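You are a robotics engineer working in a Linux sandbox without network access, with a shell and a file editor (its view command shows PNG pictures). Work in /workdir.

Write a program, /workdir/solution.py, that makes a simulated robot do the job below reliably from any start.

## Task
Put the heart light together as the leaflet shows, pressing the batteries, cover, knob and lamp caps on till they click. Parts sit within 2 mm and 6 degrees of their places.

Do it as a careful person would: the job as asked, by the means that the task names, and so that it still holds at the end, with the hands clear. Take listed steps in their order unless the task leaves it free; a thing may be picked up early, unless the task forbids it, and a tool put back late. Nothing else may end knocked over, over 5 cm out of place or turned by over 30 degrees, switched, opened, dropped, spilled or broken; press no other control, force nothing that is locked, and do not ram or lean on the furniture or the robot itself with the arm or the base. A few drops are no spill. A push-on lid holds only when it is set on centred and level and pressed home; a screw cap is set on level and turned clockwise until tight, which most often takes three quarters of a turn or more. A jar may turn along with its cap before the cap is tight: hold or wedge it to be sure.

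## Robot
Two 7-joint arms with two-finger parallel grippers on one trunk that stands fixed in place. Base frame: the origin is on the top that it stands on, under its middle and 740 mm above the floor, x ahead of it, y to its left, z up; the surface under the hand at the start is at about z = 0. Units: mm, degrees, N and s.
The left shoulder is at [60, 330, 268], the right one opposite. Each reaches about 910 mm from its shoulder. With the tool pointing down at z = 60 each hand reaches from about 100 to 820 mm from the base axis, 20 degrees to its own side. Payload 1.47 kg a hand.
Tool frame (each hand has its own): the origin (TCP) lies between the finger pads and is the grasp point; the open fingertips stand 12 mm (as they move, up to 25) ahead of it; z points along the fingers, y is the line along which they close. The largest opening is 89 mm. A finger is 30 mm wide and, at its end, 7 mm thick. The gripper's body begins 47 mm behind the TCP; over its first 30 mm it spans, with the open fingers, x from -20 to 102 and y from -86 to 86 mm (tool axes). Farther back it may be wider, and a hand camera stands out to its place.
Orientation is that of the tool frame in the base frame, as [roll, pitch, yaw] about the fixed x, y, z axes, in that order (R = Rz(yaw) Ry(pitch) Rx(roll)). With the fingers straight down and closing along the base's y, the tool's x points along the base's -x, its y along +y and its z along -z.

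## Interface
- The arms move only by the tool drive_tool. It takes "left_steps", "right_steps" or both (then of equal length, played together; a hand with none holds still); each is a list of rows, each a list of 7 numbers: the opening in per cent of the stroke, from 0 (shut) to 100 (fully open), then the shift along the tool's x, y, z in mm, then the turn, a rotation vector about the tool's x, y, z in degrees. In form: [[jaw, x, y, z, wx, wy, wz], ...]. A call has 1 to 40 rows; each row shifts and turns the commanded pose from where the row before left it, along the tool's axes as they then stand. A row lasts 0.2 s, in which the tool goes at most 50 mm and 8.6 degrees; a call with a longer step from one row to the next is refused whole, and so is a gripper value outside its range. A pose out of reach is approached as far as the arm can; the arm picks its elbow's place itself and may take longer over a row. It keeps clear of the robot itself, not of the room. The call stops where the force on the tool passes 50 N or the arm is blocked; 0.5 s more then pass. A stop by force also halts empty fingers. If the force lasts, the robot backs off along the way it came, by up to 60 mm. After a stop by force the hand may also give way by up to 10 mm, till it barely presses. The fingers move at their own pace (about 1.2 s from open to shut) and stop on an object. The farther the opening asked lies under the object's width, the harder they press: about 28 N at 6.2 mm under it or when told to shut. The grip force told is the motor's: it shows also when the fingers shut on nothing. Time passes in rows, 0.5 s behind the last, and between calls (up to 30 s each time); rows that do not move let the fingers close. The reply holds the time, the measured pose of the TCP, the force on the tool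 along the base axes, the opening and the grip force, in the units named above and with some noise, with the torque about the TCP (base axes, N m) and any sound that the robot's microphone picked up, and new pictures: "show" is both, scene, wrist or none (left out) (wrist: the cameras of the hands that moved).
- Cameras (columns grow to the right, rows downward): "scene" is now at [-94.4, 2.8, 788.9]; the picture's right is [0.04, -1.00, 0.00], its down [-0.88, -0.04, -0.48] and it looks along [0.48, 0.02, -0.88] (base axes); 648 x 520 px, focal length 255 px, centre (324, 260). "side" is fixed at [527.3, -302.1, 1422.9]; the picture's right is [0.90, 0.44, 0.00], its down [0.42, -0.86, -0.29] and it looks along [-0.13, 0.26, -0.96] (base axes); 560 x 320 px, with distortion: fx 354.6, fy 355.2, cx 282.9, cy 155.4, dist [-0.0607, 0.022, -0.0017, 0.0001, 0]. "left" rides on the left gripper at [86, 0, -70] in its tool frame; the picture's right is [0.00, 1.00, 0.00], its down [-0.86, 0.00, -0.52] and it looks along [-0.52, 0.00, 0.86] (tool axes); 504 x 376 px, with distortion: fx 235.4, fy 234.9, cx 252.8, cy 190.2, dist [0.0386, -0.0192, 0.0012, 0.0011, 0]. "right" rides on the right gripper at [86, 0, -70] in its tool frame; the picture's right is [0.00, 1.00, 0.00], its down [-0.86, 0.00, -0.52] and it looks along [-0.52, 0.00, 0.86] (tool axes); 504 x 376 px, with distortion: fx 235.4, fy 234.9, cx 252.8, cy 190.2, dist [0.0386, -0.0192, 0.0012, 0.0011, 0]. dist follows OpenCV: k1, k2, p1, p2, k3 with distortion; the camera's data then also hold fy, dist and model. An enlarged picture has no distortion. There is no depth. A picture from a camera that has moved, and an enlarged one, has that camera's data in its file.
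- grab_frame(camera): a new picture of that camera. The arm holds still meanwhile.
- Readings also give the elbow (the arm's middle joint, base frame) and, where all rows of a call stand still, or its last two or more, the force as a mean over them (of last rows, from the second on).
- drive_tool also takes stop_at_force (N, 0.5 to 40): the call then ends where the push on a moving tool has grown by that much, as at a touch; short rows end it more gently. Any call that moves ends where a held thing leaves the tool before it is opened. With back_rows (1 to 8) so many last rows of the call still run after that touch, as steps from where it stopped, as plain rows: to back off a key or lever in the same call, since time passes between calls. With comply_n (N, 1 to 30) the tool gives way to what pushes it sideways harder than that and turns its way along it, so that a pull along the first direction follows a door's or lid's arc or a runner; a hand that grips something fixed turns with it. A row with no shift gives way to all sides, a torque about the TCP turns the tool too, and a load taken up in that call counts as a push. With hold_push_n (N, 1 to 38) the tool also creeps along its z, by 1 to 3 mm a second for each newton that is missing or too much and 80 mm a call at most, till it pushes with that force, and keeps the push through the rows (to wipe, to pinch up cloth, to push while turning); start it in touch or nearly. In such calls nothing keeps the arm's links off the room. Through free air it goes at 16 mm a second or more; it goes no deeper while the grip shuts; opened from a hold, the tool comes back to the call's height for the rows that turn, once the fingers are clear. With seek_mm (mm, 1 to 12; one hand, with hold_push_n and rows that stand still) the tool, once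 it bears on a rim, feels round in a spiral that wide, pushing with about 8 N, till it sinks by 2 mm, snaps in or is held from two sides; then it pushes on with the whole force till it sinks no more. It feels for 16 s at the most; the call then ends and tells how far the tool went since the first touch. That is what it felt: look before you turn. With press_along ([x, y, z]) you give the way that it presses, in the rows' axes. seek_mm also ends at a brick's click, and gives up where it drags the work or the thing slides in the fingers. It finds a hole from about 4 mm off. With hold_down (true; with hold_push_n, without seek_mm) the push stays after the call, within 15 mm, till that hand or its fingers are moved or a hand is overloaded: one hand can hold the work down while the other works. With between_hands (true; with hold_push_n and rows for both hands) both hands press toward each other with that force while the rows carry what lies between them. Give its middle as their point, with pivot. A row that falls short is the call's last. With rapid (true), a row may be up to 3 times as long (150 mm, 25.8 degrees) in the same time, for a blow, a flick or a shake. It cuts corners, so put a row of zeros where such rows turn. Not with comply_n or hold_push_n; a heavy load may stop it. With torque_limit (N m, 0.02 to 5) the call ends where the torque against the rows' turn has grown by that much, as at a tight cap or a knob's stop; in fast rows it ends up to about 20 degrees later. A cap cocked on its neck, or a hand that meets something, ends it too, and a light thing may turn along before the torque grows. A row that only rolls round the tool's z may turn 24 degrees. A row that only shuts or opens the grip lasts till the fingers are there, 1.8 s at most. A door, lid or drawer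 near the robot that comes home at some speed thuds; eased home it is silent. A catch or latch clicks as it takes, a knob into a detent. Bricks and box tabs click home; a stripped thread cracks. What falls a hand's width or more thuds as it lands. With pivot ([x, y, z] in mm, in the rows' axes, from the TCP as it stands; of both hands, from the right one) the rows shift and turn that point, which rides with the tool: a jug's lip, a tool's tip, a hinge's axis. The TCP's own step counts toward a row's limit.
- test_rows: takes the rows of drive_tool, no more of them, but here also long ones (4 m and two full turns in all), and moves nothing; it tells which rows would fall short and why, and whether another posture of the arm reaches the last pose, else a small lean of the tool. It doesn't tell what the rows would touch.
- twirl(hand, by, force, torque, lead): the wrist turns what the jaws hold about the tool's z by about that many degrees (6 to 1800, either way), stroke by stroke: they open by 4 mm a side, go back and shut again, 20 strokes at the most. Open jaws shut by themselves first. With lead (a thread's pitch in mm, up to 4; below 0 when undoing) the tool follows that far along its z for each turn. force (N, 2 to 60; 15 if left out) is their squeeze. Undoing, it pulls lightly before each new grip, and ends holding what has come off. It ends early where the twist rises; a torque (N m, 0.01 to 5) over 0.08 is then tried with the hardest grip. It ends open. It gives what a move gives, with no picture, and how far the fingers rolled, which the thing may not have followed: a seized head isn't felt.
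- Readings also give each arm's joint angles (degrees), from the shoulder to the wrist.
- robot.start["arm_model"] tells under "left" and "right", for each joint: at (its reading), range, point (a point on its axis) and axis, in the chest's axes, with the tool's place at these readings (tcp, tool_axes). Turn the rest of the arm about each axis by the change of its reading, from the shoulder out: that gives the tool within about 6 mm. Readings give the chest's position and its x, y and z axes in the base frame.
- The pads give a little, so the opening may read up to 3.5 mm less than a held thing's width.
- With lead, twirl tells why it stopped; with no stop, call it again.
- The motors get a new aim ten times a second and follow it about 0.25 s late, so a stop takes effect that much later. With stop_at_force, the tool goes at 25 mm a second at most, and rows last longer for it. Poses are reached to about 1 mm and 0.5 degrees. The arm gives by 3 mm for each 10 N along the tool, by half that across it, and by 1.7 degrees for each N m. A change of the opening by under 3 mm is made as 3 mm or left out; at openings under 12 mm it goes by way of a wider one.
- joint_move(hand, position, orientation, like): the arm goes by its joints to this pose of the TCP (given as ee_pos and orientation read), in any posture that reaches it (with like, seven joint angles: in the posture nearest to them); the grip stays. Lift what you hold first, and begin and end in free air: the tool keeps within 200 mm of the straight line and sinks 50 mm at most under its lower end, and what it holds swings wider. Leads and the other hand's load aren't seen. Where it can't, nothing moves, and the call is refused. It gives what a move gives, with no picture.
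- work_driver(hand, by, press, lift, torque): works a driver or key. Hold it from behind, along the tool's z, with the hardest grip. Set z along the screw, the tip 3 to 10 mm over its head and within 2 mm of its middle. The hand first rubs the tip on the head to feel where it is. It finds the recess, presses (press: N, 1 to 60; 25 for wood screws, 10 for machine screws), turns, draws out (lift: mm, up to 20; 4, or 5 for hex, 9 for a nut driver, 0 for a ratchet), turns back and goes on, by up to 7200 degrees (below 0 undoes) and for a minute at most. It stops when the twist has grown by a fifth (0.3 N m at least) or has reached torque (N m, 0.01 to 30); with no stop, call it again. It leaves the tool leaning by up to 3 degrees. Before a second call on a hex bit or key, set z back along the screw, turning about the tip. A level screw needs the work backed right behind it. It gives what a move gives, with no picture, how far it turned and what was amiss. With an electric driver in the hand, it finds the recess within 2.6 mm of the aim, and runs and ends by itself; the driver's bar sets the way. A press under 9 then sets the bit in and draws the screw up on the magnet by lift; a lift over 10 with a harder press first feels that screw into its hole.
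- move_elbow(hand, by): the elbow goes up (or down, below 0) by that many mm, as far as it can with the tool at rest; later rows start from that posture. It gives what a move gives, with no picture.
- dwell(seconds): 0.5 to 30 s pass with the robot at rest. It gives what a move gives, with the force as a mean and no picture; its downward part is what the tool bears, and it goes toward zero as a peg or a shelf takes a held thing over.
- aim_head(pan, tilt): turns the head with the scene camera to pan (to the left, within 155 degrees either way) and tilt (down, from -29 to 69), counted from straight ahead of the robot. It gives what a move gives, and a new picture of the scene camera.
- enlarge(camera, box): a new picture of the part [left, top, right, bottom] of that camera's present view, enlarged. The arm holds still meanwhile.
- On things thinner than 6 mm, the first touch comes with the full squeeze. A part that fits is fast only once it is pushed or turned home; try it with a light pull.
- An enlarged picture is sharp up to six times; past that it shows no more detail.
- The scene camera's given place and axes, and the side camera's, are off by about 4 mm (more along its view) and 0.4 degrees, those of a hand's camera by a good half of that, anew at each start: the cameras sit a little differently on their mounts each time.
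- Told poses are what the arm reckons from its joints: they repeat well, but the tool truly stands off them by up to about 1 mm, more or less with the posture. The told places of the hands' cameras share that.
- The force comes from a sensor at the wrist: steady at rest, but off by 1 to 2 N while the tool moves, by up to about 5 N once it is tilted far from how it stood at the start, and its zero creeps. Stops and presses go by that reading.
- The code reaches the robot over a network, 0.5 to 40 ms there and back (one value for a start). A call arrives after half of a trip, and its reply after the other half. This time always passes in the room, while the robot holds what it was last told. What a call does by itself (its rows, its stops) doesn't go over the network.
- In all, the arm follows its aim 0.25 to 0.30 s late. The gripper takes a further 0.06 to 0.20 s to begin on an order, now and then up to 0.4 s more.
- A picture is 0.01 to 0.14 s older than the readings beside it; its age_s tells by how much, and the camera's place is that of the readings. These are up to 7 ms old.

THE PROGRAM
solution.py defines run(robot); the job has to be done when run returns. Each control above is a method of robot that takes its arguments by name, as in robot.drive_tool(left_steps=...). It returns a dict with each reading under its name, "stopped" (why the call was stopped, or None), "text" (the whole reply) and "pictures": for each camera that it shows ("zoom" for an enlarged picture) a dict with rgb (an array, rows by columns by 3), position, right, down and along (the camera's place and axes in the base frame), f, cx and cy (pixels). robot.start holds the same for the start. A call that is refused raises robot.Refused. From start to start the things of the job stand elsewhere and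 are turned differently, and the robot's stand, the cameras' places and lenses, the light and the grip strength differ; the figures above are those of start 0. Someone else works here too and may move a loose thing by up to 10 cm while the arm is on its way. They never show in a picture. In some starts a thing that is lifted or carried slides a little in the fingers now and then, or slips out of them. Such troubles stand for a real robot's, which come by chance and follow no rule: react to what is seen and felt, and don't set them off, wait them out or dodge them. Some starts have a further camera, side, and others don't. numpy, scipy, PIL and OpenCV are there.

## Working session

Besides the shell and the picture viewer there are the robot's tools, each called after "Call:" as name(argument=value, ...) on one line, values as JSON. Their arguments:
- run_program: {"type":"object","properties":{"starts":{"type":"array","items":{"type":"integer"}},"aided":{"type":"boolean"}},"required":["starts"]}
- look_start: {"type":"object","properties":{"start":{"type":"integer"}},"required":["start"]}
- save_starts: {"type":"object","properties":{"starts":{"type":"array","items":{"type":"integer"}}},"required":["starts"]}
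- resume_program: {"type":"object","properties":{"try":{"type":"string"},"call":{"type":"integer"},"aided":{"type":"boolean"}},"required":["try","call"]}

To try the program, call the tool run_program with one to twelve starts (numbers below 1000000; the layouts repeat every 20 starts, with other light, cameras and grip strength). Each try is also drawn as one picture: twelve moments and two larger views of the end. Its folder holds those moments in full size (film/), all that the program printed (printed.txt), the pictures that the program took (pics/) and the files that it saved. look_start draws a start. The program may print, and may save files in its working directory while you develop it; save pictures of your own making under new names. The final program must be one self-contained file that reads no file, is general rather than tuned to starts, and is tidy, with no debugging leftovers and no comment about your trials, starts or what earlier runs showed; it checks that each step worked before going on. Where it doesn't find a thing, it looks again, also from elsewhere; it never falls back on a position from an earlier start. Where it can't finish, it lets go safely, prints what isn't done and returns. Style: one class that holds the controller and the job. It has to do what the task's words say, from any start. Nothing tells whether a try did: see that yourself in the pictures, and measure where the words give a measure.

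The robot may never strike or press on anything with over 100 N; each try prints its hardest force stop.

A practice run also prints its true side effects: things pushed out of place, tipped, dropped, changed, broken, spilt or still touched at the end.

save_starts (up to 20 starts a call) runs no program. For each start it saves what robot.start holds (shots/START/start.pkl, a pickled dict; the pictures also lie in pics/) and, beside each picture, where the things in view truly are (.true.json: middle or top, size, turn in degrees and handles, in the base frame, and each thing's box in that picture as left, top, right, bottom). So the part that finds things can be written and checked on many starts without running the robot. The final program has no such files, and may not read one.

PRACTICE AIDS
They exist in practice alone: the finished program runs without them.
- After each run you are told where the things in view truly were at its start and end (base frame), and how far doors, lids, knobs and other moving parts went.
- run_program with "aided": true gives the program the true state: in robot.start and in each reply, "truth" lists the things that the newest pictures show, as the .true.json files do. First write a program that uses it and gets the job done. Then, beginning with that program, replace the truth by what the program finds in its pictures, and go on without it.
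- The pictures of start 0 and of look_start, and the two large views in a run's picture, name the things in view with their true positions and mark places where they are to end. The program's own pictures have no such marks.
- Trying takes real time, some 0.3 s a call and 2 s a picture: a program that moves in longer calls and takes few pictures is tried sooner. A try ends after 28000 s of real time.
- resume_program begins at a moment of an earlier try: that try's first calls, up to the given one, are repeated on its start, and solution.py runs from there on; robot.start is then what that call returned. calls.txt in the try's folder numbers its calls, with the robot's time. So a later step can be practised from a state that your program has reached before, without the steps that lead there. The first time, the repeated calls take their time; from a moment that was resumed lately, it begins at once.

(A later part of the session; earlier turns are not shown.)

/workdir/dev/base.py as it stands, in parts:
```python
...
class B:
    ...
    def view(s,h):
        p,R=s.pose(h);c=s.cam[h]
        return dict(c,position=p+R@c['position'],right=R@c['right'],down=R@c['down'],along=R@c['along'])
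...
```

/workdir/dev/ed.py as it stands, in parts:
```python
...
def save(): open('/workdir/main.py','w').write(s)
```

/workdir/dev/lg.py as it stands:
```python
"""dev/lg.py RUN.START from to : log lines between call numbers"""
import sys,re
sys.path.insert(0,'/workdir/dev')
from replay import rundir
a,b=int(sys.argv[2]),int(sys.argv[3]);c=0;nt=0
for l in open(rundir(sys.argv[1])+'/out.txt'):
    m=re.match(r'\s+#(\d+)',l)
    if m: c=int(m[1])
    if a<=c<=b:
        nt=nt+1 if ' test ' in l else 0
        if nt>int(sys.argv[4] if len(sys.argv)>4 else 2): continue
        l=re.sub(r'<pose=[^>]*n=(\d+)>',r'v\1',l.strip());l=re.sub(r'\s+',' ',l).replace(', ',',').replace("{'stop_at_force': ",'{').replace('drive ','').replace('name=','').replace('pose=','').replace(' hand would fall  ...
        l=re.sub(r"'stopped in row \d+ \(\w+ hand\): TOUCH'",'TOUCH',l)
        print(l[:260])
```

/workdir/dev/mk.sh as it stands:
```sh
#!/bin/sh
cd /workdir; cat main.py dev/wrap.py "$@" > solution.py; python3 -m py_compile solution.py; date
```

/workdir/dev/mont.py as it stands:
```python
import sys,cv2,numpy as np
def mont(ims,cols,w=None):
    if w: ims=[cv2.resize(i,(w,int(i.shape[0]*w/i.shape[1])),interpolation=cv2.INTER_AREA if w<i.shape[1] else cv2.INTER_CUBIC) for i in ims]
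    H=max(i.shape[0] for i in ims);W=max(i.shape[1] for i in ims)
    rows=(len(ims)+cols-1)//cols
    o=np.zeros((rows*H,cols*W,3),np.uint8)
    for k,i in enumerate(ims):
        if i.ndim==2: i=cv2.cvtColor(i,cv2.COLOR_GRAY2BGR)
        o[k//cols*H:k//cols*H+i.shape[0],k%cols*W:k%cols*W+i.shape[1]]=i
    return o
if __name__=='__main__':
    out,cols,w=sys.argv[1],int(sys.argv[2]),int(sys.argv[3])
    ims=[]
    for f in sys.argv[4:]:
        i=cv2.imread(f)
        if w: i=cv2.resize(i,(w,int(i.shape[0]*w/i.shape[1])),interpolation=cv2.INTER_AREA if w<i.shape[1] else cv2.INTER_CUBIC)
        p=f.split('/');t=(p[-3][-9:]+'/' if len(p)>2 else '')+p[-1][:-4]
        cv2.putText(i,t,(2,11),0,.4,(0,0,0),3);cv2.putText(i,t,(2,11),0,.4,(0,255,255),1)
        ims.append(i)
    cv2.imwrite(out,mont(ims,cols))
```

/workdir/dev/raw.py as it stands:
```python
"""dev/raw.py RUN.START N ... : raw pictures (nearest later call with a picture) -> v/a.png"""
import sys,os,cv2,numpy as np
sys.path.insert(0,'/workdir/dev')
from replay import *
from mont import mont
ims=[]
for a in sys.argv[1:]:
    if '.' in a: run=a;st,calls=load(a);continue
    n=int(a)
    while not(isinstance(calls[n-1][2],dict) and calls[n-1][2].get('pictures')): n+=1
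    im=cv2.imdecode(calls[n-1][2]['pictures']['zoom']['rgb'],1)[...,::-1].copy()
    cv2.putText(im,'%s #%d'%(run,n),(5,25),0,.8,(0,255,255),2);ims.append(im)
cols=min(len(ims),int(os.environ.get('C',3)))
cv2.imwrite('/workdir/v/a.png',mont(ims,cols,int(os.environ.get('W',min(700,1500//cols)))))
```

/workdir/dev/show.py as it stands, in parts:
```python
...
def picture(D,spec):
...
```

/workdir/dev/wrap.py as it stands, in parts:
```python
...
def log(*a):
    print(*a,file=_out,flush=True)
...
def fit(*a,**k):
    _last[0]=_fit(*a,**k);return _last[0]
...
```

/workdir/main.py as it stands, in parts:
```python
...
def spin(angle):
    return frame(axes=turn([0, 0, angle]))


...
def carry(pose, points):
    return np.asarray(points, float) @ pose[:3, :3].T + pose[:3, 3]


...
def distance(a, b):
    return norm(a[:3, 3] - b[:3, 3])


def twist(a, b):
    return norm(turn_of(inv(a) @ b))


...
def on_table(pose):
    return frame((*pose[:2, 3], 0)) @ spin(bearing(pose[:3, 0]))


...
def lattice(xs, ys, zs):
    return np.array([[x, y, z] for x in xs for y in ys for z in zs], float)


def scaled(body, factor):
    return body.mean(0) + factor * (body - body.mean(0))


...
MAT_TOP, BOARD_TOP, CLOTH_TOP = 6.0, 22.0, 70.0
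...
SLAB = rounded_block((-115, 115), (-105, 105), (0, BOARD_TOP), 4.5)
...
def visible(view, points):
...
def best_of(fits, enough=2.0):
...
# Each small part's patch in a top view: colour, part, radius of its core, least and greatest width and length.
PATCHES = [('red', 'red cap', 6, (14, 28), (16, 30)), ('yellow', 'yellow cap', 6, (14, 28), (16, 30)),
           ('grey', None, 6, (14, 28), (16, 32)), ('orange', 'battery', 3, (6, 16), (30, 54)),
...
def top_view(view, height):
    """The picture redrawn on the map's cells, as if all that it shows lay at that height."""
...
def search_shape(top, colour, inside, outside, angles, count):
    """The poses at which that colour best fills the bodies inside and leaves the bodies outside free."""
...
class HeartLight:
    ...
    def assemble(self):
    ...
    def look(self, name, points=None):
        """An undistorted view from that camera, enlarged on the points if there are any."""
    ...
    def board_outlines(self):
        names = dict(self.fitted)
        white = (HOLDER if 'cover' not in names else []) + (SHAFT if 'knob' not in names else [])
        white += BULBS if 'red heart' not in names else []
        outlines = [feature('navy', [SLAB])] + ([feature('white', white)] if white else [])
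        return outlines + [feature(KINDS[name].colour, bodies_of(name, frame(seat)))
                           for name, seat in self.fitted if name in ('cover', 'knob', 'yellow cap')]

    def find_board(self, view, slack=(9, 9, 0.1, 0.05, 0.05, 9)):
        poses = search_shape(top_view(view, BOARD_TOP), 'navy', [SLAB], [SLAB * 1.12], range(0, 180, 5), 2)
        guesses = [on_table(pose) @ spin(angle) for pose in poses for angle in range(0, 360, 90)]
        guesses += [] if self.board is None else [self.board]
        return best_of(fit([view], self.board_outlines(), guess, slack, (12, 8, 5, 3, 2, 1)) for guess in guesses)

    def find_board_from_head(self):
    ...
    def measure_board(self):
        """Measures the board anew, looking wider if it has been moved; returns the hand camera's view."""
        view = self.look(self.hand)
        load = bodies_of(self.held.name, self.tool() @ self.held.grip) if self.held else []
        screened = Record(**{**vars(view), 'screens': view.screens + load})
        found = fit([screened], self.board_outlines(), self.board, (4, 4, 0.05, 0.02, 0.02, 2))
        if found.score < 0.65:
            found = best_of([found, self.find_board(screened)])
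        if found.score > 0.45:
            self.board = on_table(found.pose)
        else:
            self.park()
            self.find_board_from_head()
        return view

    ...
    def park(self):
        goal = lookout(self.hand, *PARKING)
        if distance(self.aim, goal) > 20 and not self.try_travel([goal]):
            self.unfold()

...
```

```bash
cd /workdir && python3 dev/lg.py 22.81 533 730 0 | grep -v "^loose\|take_stock\|^board\|measure_board\|^grip\|^! pick\|move_ " | awk '!/^#/ || /TOUCH|reach|stopped/' | sed 's/\[-39.77,75.41,42.70\]//; s/yellow cap//g' | cut -c1-190
```

```text
* choose_grasp < [436.25 327.27 16. ] h180.0 t0.0>  -> <tool=[436.25 327.27 34.98] h-15.0 t180.0 direct=True cost=1.17 hand=left>
* measure_part < [443.34 326.53 16. ] h63.4 t0.0> [v538] -> <[443.34 326.53 15.58] h0.0 t0.0 score=1.00>
* choose_grasp < [443.34 326.53 16. ] h63.4 t0.0>  -> <tool=[443.34 326.53 34.98] h-26.6 t180.0 direct=True cost=1.17 hand=left>
* measure_part < [443.29 326.77 16. ] h63.4 t0.0> [v538,v541] -> <[443.29 326.77 15.07] h0.0 t0.0 score=0.96>
* choose_grasp < [443.29 326.77 16. ] h63.4 t0.0>  -> <tool=[443.29 326.77 34.98] h-26.6 t180.0 direct=True cost=1.17 hand=left>
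* pick < [443.29 326.77 16. ] h63.4 t0.0>  -> True
* find_board v550 -> <[680.64 -36.78 -0. ] h1.9 t0.0 score=0.82>
* measure_held -> <[427.73 -43.64 69.78] h106.0 t2.7 score=0.93>
* line_up  -> None
* set_in  -> False
* measure_held -> <[427.73 -43.64 69.79] h-76.4 t2.8 score=0.93>
#556 780.6 l {3} [185.1,-24.3,30.2] [180.0,15.2,-40.1] F [0.6,-0.6,0.6] w 20.4 28.0 q [-69,-18,137,135,26,48,7] [TOUCH]
* set_aside -> None
* find   -> < [180.16 -20.66 10.19] h142.1 t12.7>
* choose_grasp < [180.16 -20.66 10.19] h142.1 t12.7>  -> <tool=[184.34 -25.52 28.07] h-69.4 t161.0 direct=False cost=49.26 hand=left>
* measure_part < [177.92 -18.64 10. ] h63.4 t0.0> [v563] -> <[177.92 -18.64 8.94] h0.0 t0.0 score=0.97>
* choose_grasp < [177.92 -18.64 10. ] h63.4 t0.0>  -> <tool=[183.08 -16.93 28.26] h-161.6 t165.0 direct=False cost=53.17 hand=left>
* measure_part < [177.99 -19.24 10. ] h63.4 t0.0> [v563,v566] -> <[177.99 -19.24 9.86] h0.0 t0.0 score=0.91>
* choose_grasp < [177.99 -19.24 10. ] h63.4 t0.0>  -> <tool=[179.48 -18.75 29.3 ] h-161.6 t165.0 direct=False cost=56.37 hand=left>
* pick < [177.99 -19.24 10. ] h63.4 t0.0>  -> True
* line_up  -> None
* set_in  -> False
* measure_held -> <[186.9 -15.31 55.6 ] h18.2 t0.2 score=0.88>
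#577 809.1 l {3} [172.3,39.7,28.8] [-179.9,-14.8,-160.3] F [0.4,-0.4,0.3] w 20.4 28.3 q [-75,2,138,158,29,28,-123] [TOUCH]
* set_aside -> None
* find   -> < [170.65 39.51 9.8 ] h-19.0 t0.3>
* choose_grasp < [170.65 39.51 9.8 ] h-19.0 t0.3>  -> <tool=[175.5 41.97 28.06] h-154.0 t165.0 direct=False cost=53.46 hand=left>
* measure_part < [171.52 39.16 10. ] h63.4 t0.0> [v584] -> <[171.52 39.16 9.88] h0.0 t0.0 score=0.98>
* choose_grasp < [171.52 39.16 10. ] h63.4 t0.0>  -> <tool=[176.05 42.15 28.26] h-146.6 t165.0 direct=False cost=53.17 hand=left>
* measure_part < [171.5 39.3 10. ] h63.4 t0.0> [v584,v587] -> <[171.5 39.3 9.62] h0.0 t0.0 score=0.96>
* choose_grasp < [171.5 39.3 10. ] h63.4 t0.0>  -> <tool=[172.8 40.16 29.3 ] h-146.6 t165.0 direct=False cost=56.37 hand=left>
* pick < [171.5 39.3 10. ] h63.4 t0.0>  -> True
* line_up  -> None
* set_in  -> False
* measure_held -> <[178.04 44.74 55.84] h33.4 t0.2 score=0.92>
#597 834.2 l {5} [311.0,-26.7,74.4] [179.9,-15.2,-79.8] F [0.2,0.0,-0.2] w 20.8 27.6 q [-88,-4,144,146,28,18,-50] [TOUCH]
* set_aside -> None
* find   -> < [310.98 -29.12 55.44] h-109.6 t0.1>
* choose_grasp < [310.98 -29.12 55.44] h-109.6 t0.1>  -> <tool=[311. -29.08 74.42] h-79.6 t179.9 direct=True cost=1.20 hand=left>
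! measure_part it is not where it was seen
* find   -> < [273.48 29.62 10. ] h113.2 t0.0>
* choose_grasp < [273.48 29.62 10. ] h113.2 t0.0>  -> <tool=[273.48 29.62 28.98] h-66.8 t180.0 direct=True cost=1.17 hand=left>
* measure_part < [284.25 19.77 32.76] h107.4 t87.9> [v613] -> <[284.25 19.77 31.15] h-113.5 t87.9 score=0.93>
* choose_grasp < [284.25 19.77 32.76] h107.4 t87.9>  -> <tool=[288.85 5.3 44.72] h107.6 t125.0 direct=False cost=67.48 hand=right>
* measure_part < [284.21 21.66 33.09] h109.3 t85.8> [v613,v620] -> <[284.21 21.66 30.68] h76.0 t85.8 score=0.89>
* choose_grasp < [284.21 21.66 33.09] h109.3 t85.8>  -> <tool=[289.26 7.33 44.98] h109.4 t125.0 direct=False cost=65.83 hand=right>
#623 874.1 r {5} [291.1,4.2,48.6] [-179.8,-54.8,109.2] F [-1.7,2.2,0.3] w 36.8 0.1 q [-22,23,57,147,80,34,-153] [TOUCH]
* find   -> < [282.98 26.05 16. ] h116.6 t0.0>
* choose_grasp < [282.98 26.05 16. ] h116.6 t0.0>  -> <tool=[282.98 26.05 34.98] h86.6 t180.0 direct=True cost=1.17 hand=right>
* measure_part < [284.76 20.13 33.08] h108.9 t85.9> [v633] -> <[284.76 20.13 32.71] h-67.7 t85.9 score=0.93>
* choose_grasp < [284.76 20.13 33.08] h108.9 t85.9>  -> <tool=[287.94 10.93 50.33] h-70.9 t146.0 direct=False cost=82.72 hand=left>
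* measure_part < [283.8 19.59 32.85] h108.3 t87.1> [v633,v639] -> <[283.8 19.59 31.46] h-8.5 t87.1 score=0.78>
* choose_grasp < [283.8 19.59 32.85] h108.3 t87.1>  -> <tool=[286.88 10.36 50.14] h-71.6 t146.0 direct=False cost=83.63 hand=left>
* pick < [283.8 19.59 32.85] h108.3 t87.1>  -> True
* line_up  -> None
* set_in  -> False
* measure_held -> <[285.48 14.27 54.77] h113.5 t89.1 score=0.89>
#649 913.8 l {5} [329.0,-13.8,61.4] [-180.0,-45.2,-119.9] F [-0.4,0.7,0.9] w 20.4 28.1 q [-115,-16,149,136,73,57,-143] [TOUCH]
* set_aside -> None
* find   -> < [319.82 -29.05 43.54] h60.3 t9.9>
* choose_grasp < [319.82 -29.05 43.54] h60.3 t9.9>  -> <tool=[319.99 -28.76 62.55] h-119.7 t180.0 direct=False cost=49.06 hand=left>
! measure_part it is not where it was seen
* find   -> < [270.6 6.23 16. ] h58.0 t0.0>
* choose_grasp < [270.6 6.23 16. ] h58.0 t0.0>  -> <tool=[270.6 6.23 34.98] h-77.0 t180.0 direct=True cost=1.17 hand=left>
* measure_part < [274.42 0.66 32.64] h155.9 t88.5> [v665] -> <[274.42 0.66 31.18] h-88.1 t88.5 score=0.88>
* choose_grasp < [274.42 0.66 32.64] h155.9 t88.5>  -> <tool=[288.34 -5.42 44.62] h156.4 t125.0 direct=False cost=67.97 hand=right>
* measure_part < [270.61 2.36 25. ] h-23.0 t90.8> [v665,v672] -> <[270.61 2.36 25. ] h-148.6 t90.8 score=0.65>
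* choose_grasp < [270.61 2.36 25. ] h-23.0 t90.8>  -> <tool=[284.5 -3.78 37.07] h156.1 t125.0 direct=False cost=69.83 hand=right>
#674 948.9 r {6} [313.2,-15.8,63.0] [179.7,-55.0,156.6] F [-2.0,3.3,-1.0] w 36.8 0.1 q [12,30,18,117,34,74,-147] [TOUCH]
* find   -> < [ 234.37 -617.65 16. ] h24.0 t0.0>
* choose_grasp < [ 234.37 -617.65 16. ] h24.0 t0.0>  -> <tool=[ 234.37 -617.65 34.98] h-36.0 t180.0 direct=True cost=1.17 hand=right>
! measure_part it is not where it was seen
* find   -> < [ 233.17 -615.86 16. ] h26.6 t0.0>
* choose_grasp < [ 233.17 -615.86 16. ] h26.6 t0.0>  -> <tool=[ 233.17 -615.86 34.98] h-33.4 t180.0 direct=True cost=1.17 hand=right>
! measure_part it is not where it was seen
* find   -> < [ 440.75 -132.48 16. ] h135.0 t0.0>
* choose_grasp < [ 440.75 -132.48 16. ] h135.0 t0.0>  -> <tool=[ 440.75 -132.48 34.98] h45.0 t180.0 direct=True cost=1.17 hand=right>
* measure_part < [ 430.3 -123.93 42.32] h63.4 t0.0> [v719] -> <[ 430.3 -123.93 42.32] h0.0 t0.0 score=0.93>
* choose_grasp < [ 430.3 -123.93 42.32] h63.4 t0.0>  -> <tool=[ 430.3 -123.93 61.3 ] h48.4 t180.0 direct=True cost=1.17 hand=right>
* measure_part < [ 430.28 -123.86 42.44] h63.4 t0.0> [v719,v722] -> <[ 430.28 -123.86 42.44] h0.0 t0.0 score=0.92>
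* choose_grasp < [ 430.28 -123.86 42.44] h63.4 t0.0>  -> <tool=[ 430.28 -123.86 61.42] h48.4 t180.0 direct=True cost=1.17 hand=right>
#727 1015.3 r {6} [430.3,-123.9,60.8] [179.9,0.0,48.5] F [-0.6,0.5,-0.8] w 20.8 27.9 q [6,8,22,138,-6,33,-14] [TOUCH]
* pick < [ 430.28 -123.86 42.44] h63.4 t0.0>  -> False
Traceback (most recent call last):
File "solution.py",line 1528,in run
try: _job(p)
~~~~^^^
File "solution.py",line 1523,in _job
def _job(robot): HeartLight(robot).assemble()
~~~~~~~~~~~~~~~~~~~~~~~~~~^^
File "solution.py",line 774,in assemble
self.do_step(name,seat)
~~~~~~~~~~~~^^^^^^^^^^^^
File "solution.py",line 1506,in w
try: r=fn(self,*a,**k)
~~^^^^^^^^^^^^^
File "solution.py",line 791,in do_step
if self.mount(self.find(name,seat),seat):
~~~~~~~~~~^^^^^^^^^^^^^^^^^^^^^^^^^^^^^
File "solution.py",line 847,in mount
if not self.pick(part,seat):
~~~~~~~~~^^^^^^^^^^^^
File "solution.py",line 1518,in w
if n in('measure_held','pick'): g=self.held.grip;log(' grip',g[:3,3],'z',g[:3,2],'x',g[:3,0])
^^^^^^^^^^^^^^
AttributeError: 'NoneType' object has no attribute 'grip'

real 1507.3001470565796 cpu 88.44641116700001
```

```bash
cd /workdir; python3 dev/raw.py 22.81 550; grep -h "board \[" runs/01[6-9]*/out.txt runs/02[0-2]*/out.txt | sed 's/.*score //' | awk '{printf "%.1f\n", int($1*10)/10}' | sort | uniq -c; for f in runs/01[6-9]*/out.txt runs/02[0-2]*/out.txt; do awk -v f=$f '/^ *#[0-9]+/{n=substr($1,2)+0} /\* find_board / && n>40 {print substr(f,6,11), n, $0}' $f; done | sed 's/<pose=[^>]*n=\([0-9]*\)>/v\1/; s/  */ /g' | cut -c1-120 | head -50
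```

```text
      1 0.2
      1 0.3
      1 0.4
     13 0.5
     51 0.6
    241 0.7
    680 0.8
    596 0.9
016_start17 910 * find_board v911 -> <pose=[375.27 -7. 0.04] h-94.1 t0.0 score=0.59>
017_start28 492 * find_board v493 -> <pose=[382.25 -59.9 -0.11] h-89.3 t0.0 score=0.62>
017_start29 542 * find_board v543 -> <pose=[410.06 -64.83 -0.02] h-86.4 t0.0 score=0.60>
017_start29 549 * find_board v550 -> <pose=[410.16 -64.99 -0.04] h-86.4 t0.0 score=0.59>
017_start29 556 * find_board v557 -> <pose=[410.31 -65.21 -0.05] h-86.4 t0.0 score=0.57>
017_start29 563 * find_board v564 -> <pose=[410.26 -65.1 -0.03] h-86.3 t0.0 score=0.58>
017_start29 570 * find_board v571 -> <pose=[410.09 -65.3 -0.01] h-86.3 t0.0 score=0.59>
017_start29 577 * find_board v578 -> <pose=[410.07 -65.13 -0.03] h-86.3 t0.0 score=0.59>
017_start29 605 * find_board v606 -> <pose=[410.45 -65.02 -0.05] h-86.3 t0.0 score=0.60>
017_start29 612 * find_board v613 -> <pose=[410.49 -64.9 -0.02] h-86.4 t0.0 score=0.58>
017_start29 619 * find_board v620 -> <pose=[410. -64.99 -0.03] h-86.4 t0.0 score=0.58>
017_start29 626 * find_board v627 -> <pose=[410.28 -65.08 -0.02] h-86.4 t0.0 score=0.59>
017_start30 84 * find_board v85 -> <pose=[395.21 -73.47 0.36] h-93.4 t0.0 score=0.76>
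017_start34 520 * find_board v521 -> <pose=[ 302.47 -119.69 -0.01] h-5.4 t0.0 score=0.71>
019_start42 662 * find_board v663 -> <pose=[253.26 -78.11 -0.04] h-86.1 t0.0 score=0.63>
019_start42 669 * find_board v670 -> <pose=[253.38 -78.36 -0.04] h-86.1 t0.0 score=0.62>
019_start42 676 * find_board v677 -> <pose=[253.51 -78.32 -0.04] h-86.2 t0.0 score=0.62>
019_start42 683 * find_board v684 -> <pose=[253.59 -78.31 -0.04] h-86.1 t0.0 score=0.62>
019_start42 690 * find_board v691 -> <pose=[253.48 -78.22 -0.06] h-86.1 t0.0 score=0.62>
019_start42 697 * find_board v698 -> <pose=[253.75 -78.08 -0.06] h-86.2 t0.0 score=0.63>
019_start42 725 * find_board v726 -> <pose=[253.46 -78.43 -0.05] h-86.1 t0.0 score=0.61>
019_start42 732 * find_board v733 -> <pose=[253.3 -78.31 -0.05] h-86.1 t0.0 score=0.62>
019_start42 739 * find_board v740 -> <pose=[253.55 -78.37 -0.05] h-86.1 t0.0 score=0.61>
019_start42 746 * find_board v747 -> <pose=[253.23 -78.47 -0.04] h-86.1 t0.0 score=0.63>
019_start42 753 * find_board v754 -> <pose=[253.42 -78.3 -0.05] h-86.1 t0.0 score=0.63>
019_start42 760 * find_board v761 -> <pose=[252.95 -78.24 -0.01] h-86.1 t0.0 score=0.63>
019_start42 788 * find_board v789 -> <pose=[253.26 -78.36 -0.03] h-86.1 t0.0 score=0.64>
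019_start42 795 * find_board v796 -> <pose=[253.42 -78.31 -0.04] h-86.2 t0.0 score=0.62>
019_start42 802 * find_board v803 -> <pose=[253.44 -78.47 -0.04] h-86.1 t0.0 score=0.62>
019_start42 809 * find_board v810 -> <pose=[253.17 -78.11 -0.03] h-86.2 t0.0 score=0.63>
020_start43 647 * find_board v648 -> <pose=[358.6 27.2 -0.11] h-8.9 t0.0 score=0.65>
020_start44 140 * find_board v141 -> <pose=[ 381.93 -122.4 0.02] h-91.9 t0.0 score=0.49>
020_start49 137 * find_board v138 -> <pose=[410.56 -61.78 -0.01] h-86.6 t0.0 score=0.57>
020_start51 593 * find_board v594 -> <pose=[382.32 -73.38 -0.03] h-84.2 t0.0 score=0.53>
021_start55 133 * find_board v134 -> <pose=[397.03 -72.4 0.02] h-90.5 t0.0 score=0.58>
021_start55 140 * find_board v141 -> <pose=[396.98 -72.31 0.03] h-90.5 t0.0 score=0.57>
021_start60 154 * find_board v155 -> <pose=[397.63 6.53 0. ] h-89.5 t0.0 score=0.76>
021_start63 343 * find_board v344 -> <pose=[358.99 27.97 -0.21] h-9.6 t0.0 score=0.70>
021_start63 739 * find_board v740 -> <pose=[358.89 29.45 0.07] h-9.7 t0.0 score=0.63>
021_start64 618 * find_board v619 -> <pose=[ 383.28 -122.13 0.1 ] h-91.7 t0.0 score=0.63>
021_start65 160 * find_board v161 -> <pose=[ 404.89 -140.71 -0.02] h-95.4 t0.0 score=0.81>
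022_start69 446 * find_board v447 -> <pose=[411.33 -64. -0. ] h-86.5 t0.0 score=0.61>
022_start74 526 * find_board v527 -> <pose=[ 301.74 -121.48 0.02] h-5.6 t0.0 score=0.64>
022_start79 626 * find_board v627 -> <pose=[347.14 -29.3 -0.09] h-91.0 t0.0 score=0.63>
022_start81 549 * find_board v550 -> <pose=[680.64 -36.78 -0. ] h1.9 t0.0 score=0.82>
```

View /workdir/v/a.png

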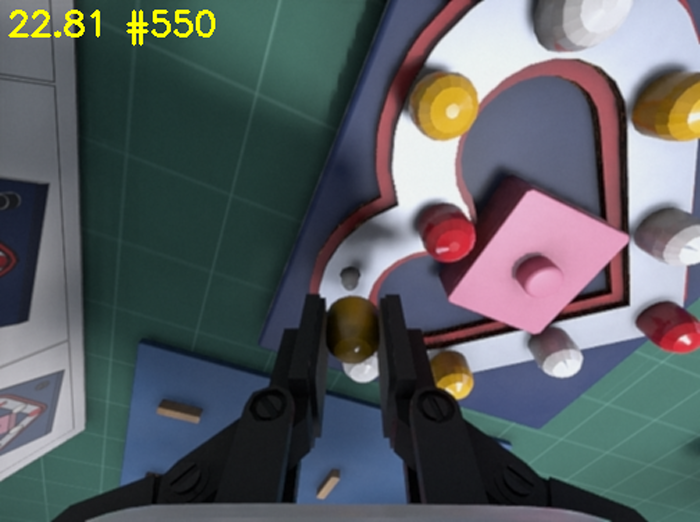

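```bash
cd /workdir && cat > e_tmp.py <<'E'
from dev.ed import *
rep('''        poses = search_shape(top_view(view, BOARD_TOP), 'navy', [SLAB], [SLAB * 1.12], range(0, 180, 5), 2)
        guesses = [on_table(pose) @ spin(angle) for pose in poses for angle in range(0, 360, 90)]
        guesses += [] if self.board is None else [self.board]
        return best_of(fit([view], self.board_outlines(), guess, slack, (12, 8, 5, 3, 2, 1)) for guess in guesses)
''','''        """The board's best fit to a view, of those that have more than its rim in the picture."""
        poses = search_shape(top_view(view, BOARD_TOP), 'navy', [SLAB], [SLAB * 1.12], range(0, 180, 5), 2)
        guesses = [on_table(pose) @ spin(angle) for pose in poses for angle in range(0, 360, 90)]
        guesses += [] if self.board is None else [self.board]
        fits = (fit([view], self.board_outlines(), guess, slack, (12, 8, 5, 3, 2, 1)) for guess in guesses)
        return best_of(found for found in fits if visible(view, carry(found.pose, scaled(SLAB, 0.4))).any())
''')
rep('''        """Measures the board anew, looking wider if it has been moved; returns the hand camera's view."""''',
'''        """Measures the board anew, from the head if it seems to have been moved; returns the hand camera's view."""''')
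rep('''        if found.score > 0.45:
            self.board''','''        if found.score > 0.45 and distance(found.pose, self.board) < 20 and twist(found.pose, self.board) < 10:
            self.board''')
save()
E
python3 e_tmp.py; F='grep -v ^loose\|take_stock\|^board\|measure_board\|^grip'; python3 dev/lg.py 22.73 416 427 0 | $F | cut -c1-260; echo; python3 dev/lg.py 22.74 446 451 0 | $F | cut -c1-200; echo; python3 dev/lg.py 22.82 372 377 0 | $F| cut -c1-200
```

```text
#416 587.3 r [385.4,-94.8,77.1] [179.6,-0.3,63.3] F [1.6,-0.5,22.2] w 0.0 22.5 q [41,2,-5,142,0,34,-27]
#417 589.0 r [385.8,-94.5,76.3] [179.5,-0.7,63.8] F [1.7,1.2,31.7] w 0.0 22.0 q [41,2,-5,143,0,33,-28] ['heard: snap']
#418 590.8 r [385.3,-94.3,77.7] [179.9,0.2,63.6] F [0.6,-0.8,0.3] w 0.0 22.9 q [41,2,-5,142,0,35,-27]
* bear_down [ 0.6 -0.7 0.2] -> None
#419 591.7 r [385.8,-93.9,89.3] [179.9,0.2,63.6] F [0.5,-1.0,-0.1] w 0.0 23.0 q [40,0,-4,141,0,37,-27]
* press_home white cap [78.54,51.55,42.70] -> None
* set_in [78.54,51.55,42.70] -> True
* do_step white cap [78.54,51.55,42.70] -> None
* find white cap [-35.80,-37.94,42.70] -> <white cap [ 75.05 207.28 10. ] h135.0 t0.0>
* choose_grasp <white cap [ 75.05 207.28 10. ] h135.0 t0.0> [-35.80,-37.94,42.70] -> <tool=[ 75.05 207.28 28.98] h150.0 t180.0 direct=True cost=1.17 hand=right>
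#425 597.4 r [91.3,188.1,104.8] [-179.8,-0.4,-163.4] F [0.1,-1.0,0.2] w 36.8 0.1 q [65,19,22,114,-9,47,-103] ['stops so far: 1',"stopped in row 21 (right hand): the arm was blocked (arm near the robot's body); the commanded pose is now the measured one"]
! pick the arm was stopped on its way
#426 598.1 r [93.8,188.0,105.1] [-179.8,-0.3,-163.7] F [0.7,-1.1,0.3] w 36.8 0.0 q [65,19,22,114,-9,47,-103] ['stops so far: 1']

#446 639.9 r [351.0,-574.9,349.4] [-179.9,0.3,-39.8] F [0.2,-0.5,0.5] w 36.7 0.0 q [-21,-19,-15,115,-4,83,4]
* choose_grasp <white cap [ 212.54 -305.2 16. ] h63.4 t0.0> [-78.54,51.55,42.70] -> <tool=[ 212.54 -305.2 34.98] h-86.6 t180.0 direct=True cost=1.17 hand=left>
#448 647.0 l [213.1,-306.0,77.2] [-179.7,-0.2,-86.4] F [0.0,-0.1,0.4] w 36.4 0.1 q [-97,-45,170,76,7,58,-13]
#449 648.4 l {6} [212.5,-305.2,61.4] [179.9,-0.2,-86.9] F [0.3,-0.5,0.4] w 36.4 0.0 q [-100,-46,175,77,4,56,-12]
#450 651.1 l {5} [212.7,-305.4,60.9] [179.9,-0.2,-86.9] F [0.1,-0.3,0.5] w 36.4 0.1 q [-100,-46,175,77,4,56,-12]
! pick the fingers met something on their way down
#451 651.9 l [212.5,-305.2,69.8] [179.9,-0.2,-86.9] F [0.1,-0.3,0.3] w 36.4 0.0 q [-99,-45,174,76,4,57,-13]

#372 575.9 r [352.0,-574.4,349.9] [179.9,0.2,-40.0] F [0.1,0.4,0.3] w 36.8 0.0 q [-18,-19,-17,115,-5,83,5]
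* choose_grasp <white cap [ 192.95 -261.98 16. ] h63.4 t0.0> [35.80,-37.94,42.70] -> <tool=[ 192.95 -261.98 34.98] h-86.6 t180.0 direct=True cost=1.17 hand=left>
#374 582.7 l [192.6,-261.7,75.3] [180.0,-0.2,-86.3] F [-0.1,-0.1,0.0] w 37.2 0.0 q [-91,-36,166,92,10,51,-15]
#375 583.9 l {6} [192.6,-262.3,62.0] [-180.0,-0.2,-86.8] F [0.1,-0.1,0.1] w 37.2 0.1 q [-97,-37,173,93,5,49,-12]
#376 586.6 l {5} [192.7,-261.7,57.0] [-180.0,-0.2,-86.8] F [0.1,-0.1,0.1] w 37.2 0.0 q [-98,-37,175,93,3,49,-11]
! pick the fingers met something on their way down
#377 587.6 l [193.3,-261.6,69.9] [-180.0,-0.2,-86.8] F [0.2,0.0,-0.2] w 37.2 0.1 q [-95,-36,171,93,6,50,-13]
```

```bash
cd /workdir && grep -H "blocked\|near the robot" runs/01[6-9]*/out.txt runs/02[0-2]*/out.txt | grep -v " test " | sed 's/  */ /g; s/runs.//; s/.out.txt//' | cut -c1-250 | head -20; python3 dev/lg.py 22.73 427 440 0 | grep -v "^loose\|take_stock" | cut -c1-170; ls runs/022_start73/film | head -20
```

```text
016_start18: #208 289.1 drive r [88.3, 190.0, 100.8] [-179.8, -0.2, -165.8] F [-0.6, -0.1, 0.4] w 36.6 0.1 q [-67, -21, 152, 114, 13, 47, -116] ['stops so far: 1', "stopped in row 21 (right hand): the arm was blocked (arm near the robot's body); the 
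019_start33: #368 537.5 drive r [95.2, 181.1, 102.6] [-179.9, -0.1, 176.8] F [-1.6, 0.0, -0.1] w 36.7 0.0 q [-57, -21, 140, 116, 18, 48, -103] ['stops so far: 1', "stopped in row 13 (right hand): the arm was blocked (arm near the robot's body); the c
022_start73: #425 597.4 drive r [91.3, 188.1, 104.8] [-179.8, -0.4, -163.4] F [0.1, -1.0, 0.2] w 36.8 0.1 q [65, 19, 22, 114, -9, 47, -103] ['stops so far: 1', "stopped in row 21 (right hand): the arm was blocked (arm near the robot's body); the comm
#428 599.9 r [94.2,187.9,190.1] [-179.8,-0.3,-163.7] F [0.6,-0.9,0.0] w 36.8 0.0 q [63,12,24,109,-5,59,-106] ['stops so far: 1']
* find white cap [-35.80,-37.94,42.70] -> <white cap [ 74.48 206.79 10. ] h90.0 t0.0>
* choose_grasp <white cap [ 74.48 206.79 10. ] h90.0 t0.0> [-35.80,-37.94,42.70] -> <tool=[ 74.48 206.79 28.98] h-135.0 t180.0 direct=True cost=1.17 hand=right>
#437 602.9 r [120.7,160.9,104.2] [179.9,-0.3,-135.0] F [0.4,-1.3,0.3] w 36.8 0.1 q [57,15,26,120,-9,45,-135] ['stops so far: 1']
* measure_part <white cap [ 74.94 207.11 10. ] h63.4 t0.0> [v439] -> <[ 74.94 207.11 9.43] h0.0 t0.0 score=0.98>
00_0s.png
01_39s.png
02_69s.png
03_106s.png
04_153s.png
05_214s.png
06_274s.png
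07_385s.png
08_532s.png
09_700s.png
10_777s.png
11_893s.png
```

```bash
cd /workdir && cat > dev/x_head.py <<'E'
def _job(robot):
    class J(HeartLight):
        def do_step(self,name,seat):
            super().do_step(name,seat)
            if len(self.fitted) in (2,3,4,5,6,10,14):
                was=self.board;self.park()
                f=self.find_board(self.look('scene', lattice((50, 620), (-450, 400), (0,))))
                log('HEAD',len(self.fitted),'%.2f'%f.score,'%.0f/%.1f'%(distance(on_table(f.pose),was),twist(f.pose,was)) if f.score else 'none')
    J(robot).assemble()
E
sh dev/mk.sh dev/x_head.py; cp main.py dev/main_023.py
```

```text
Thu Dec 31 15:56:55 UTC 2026
```

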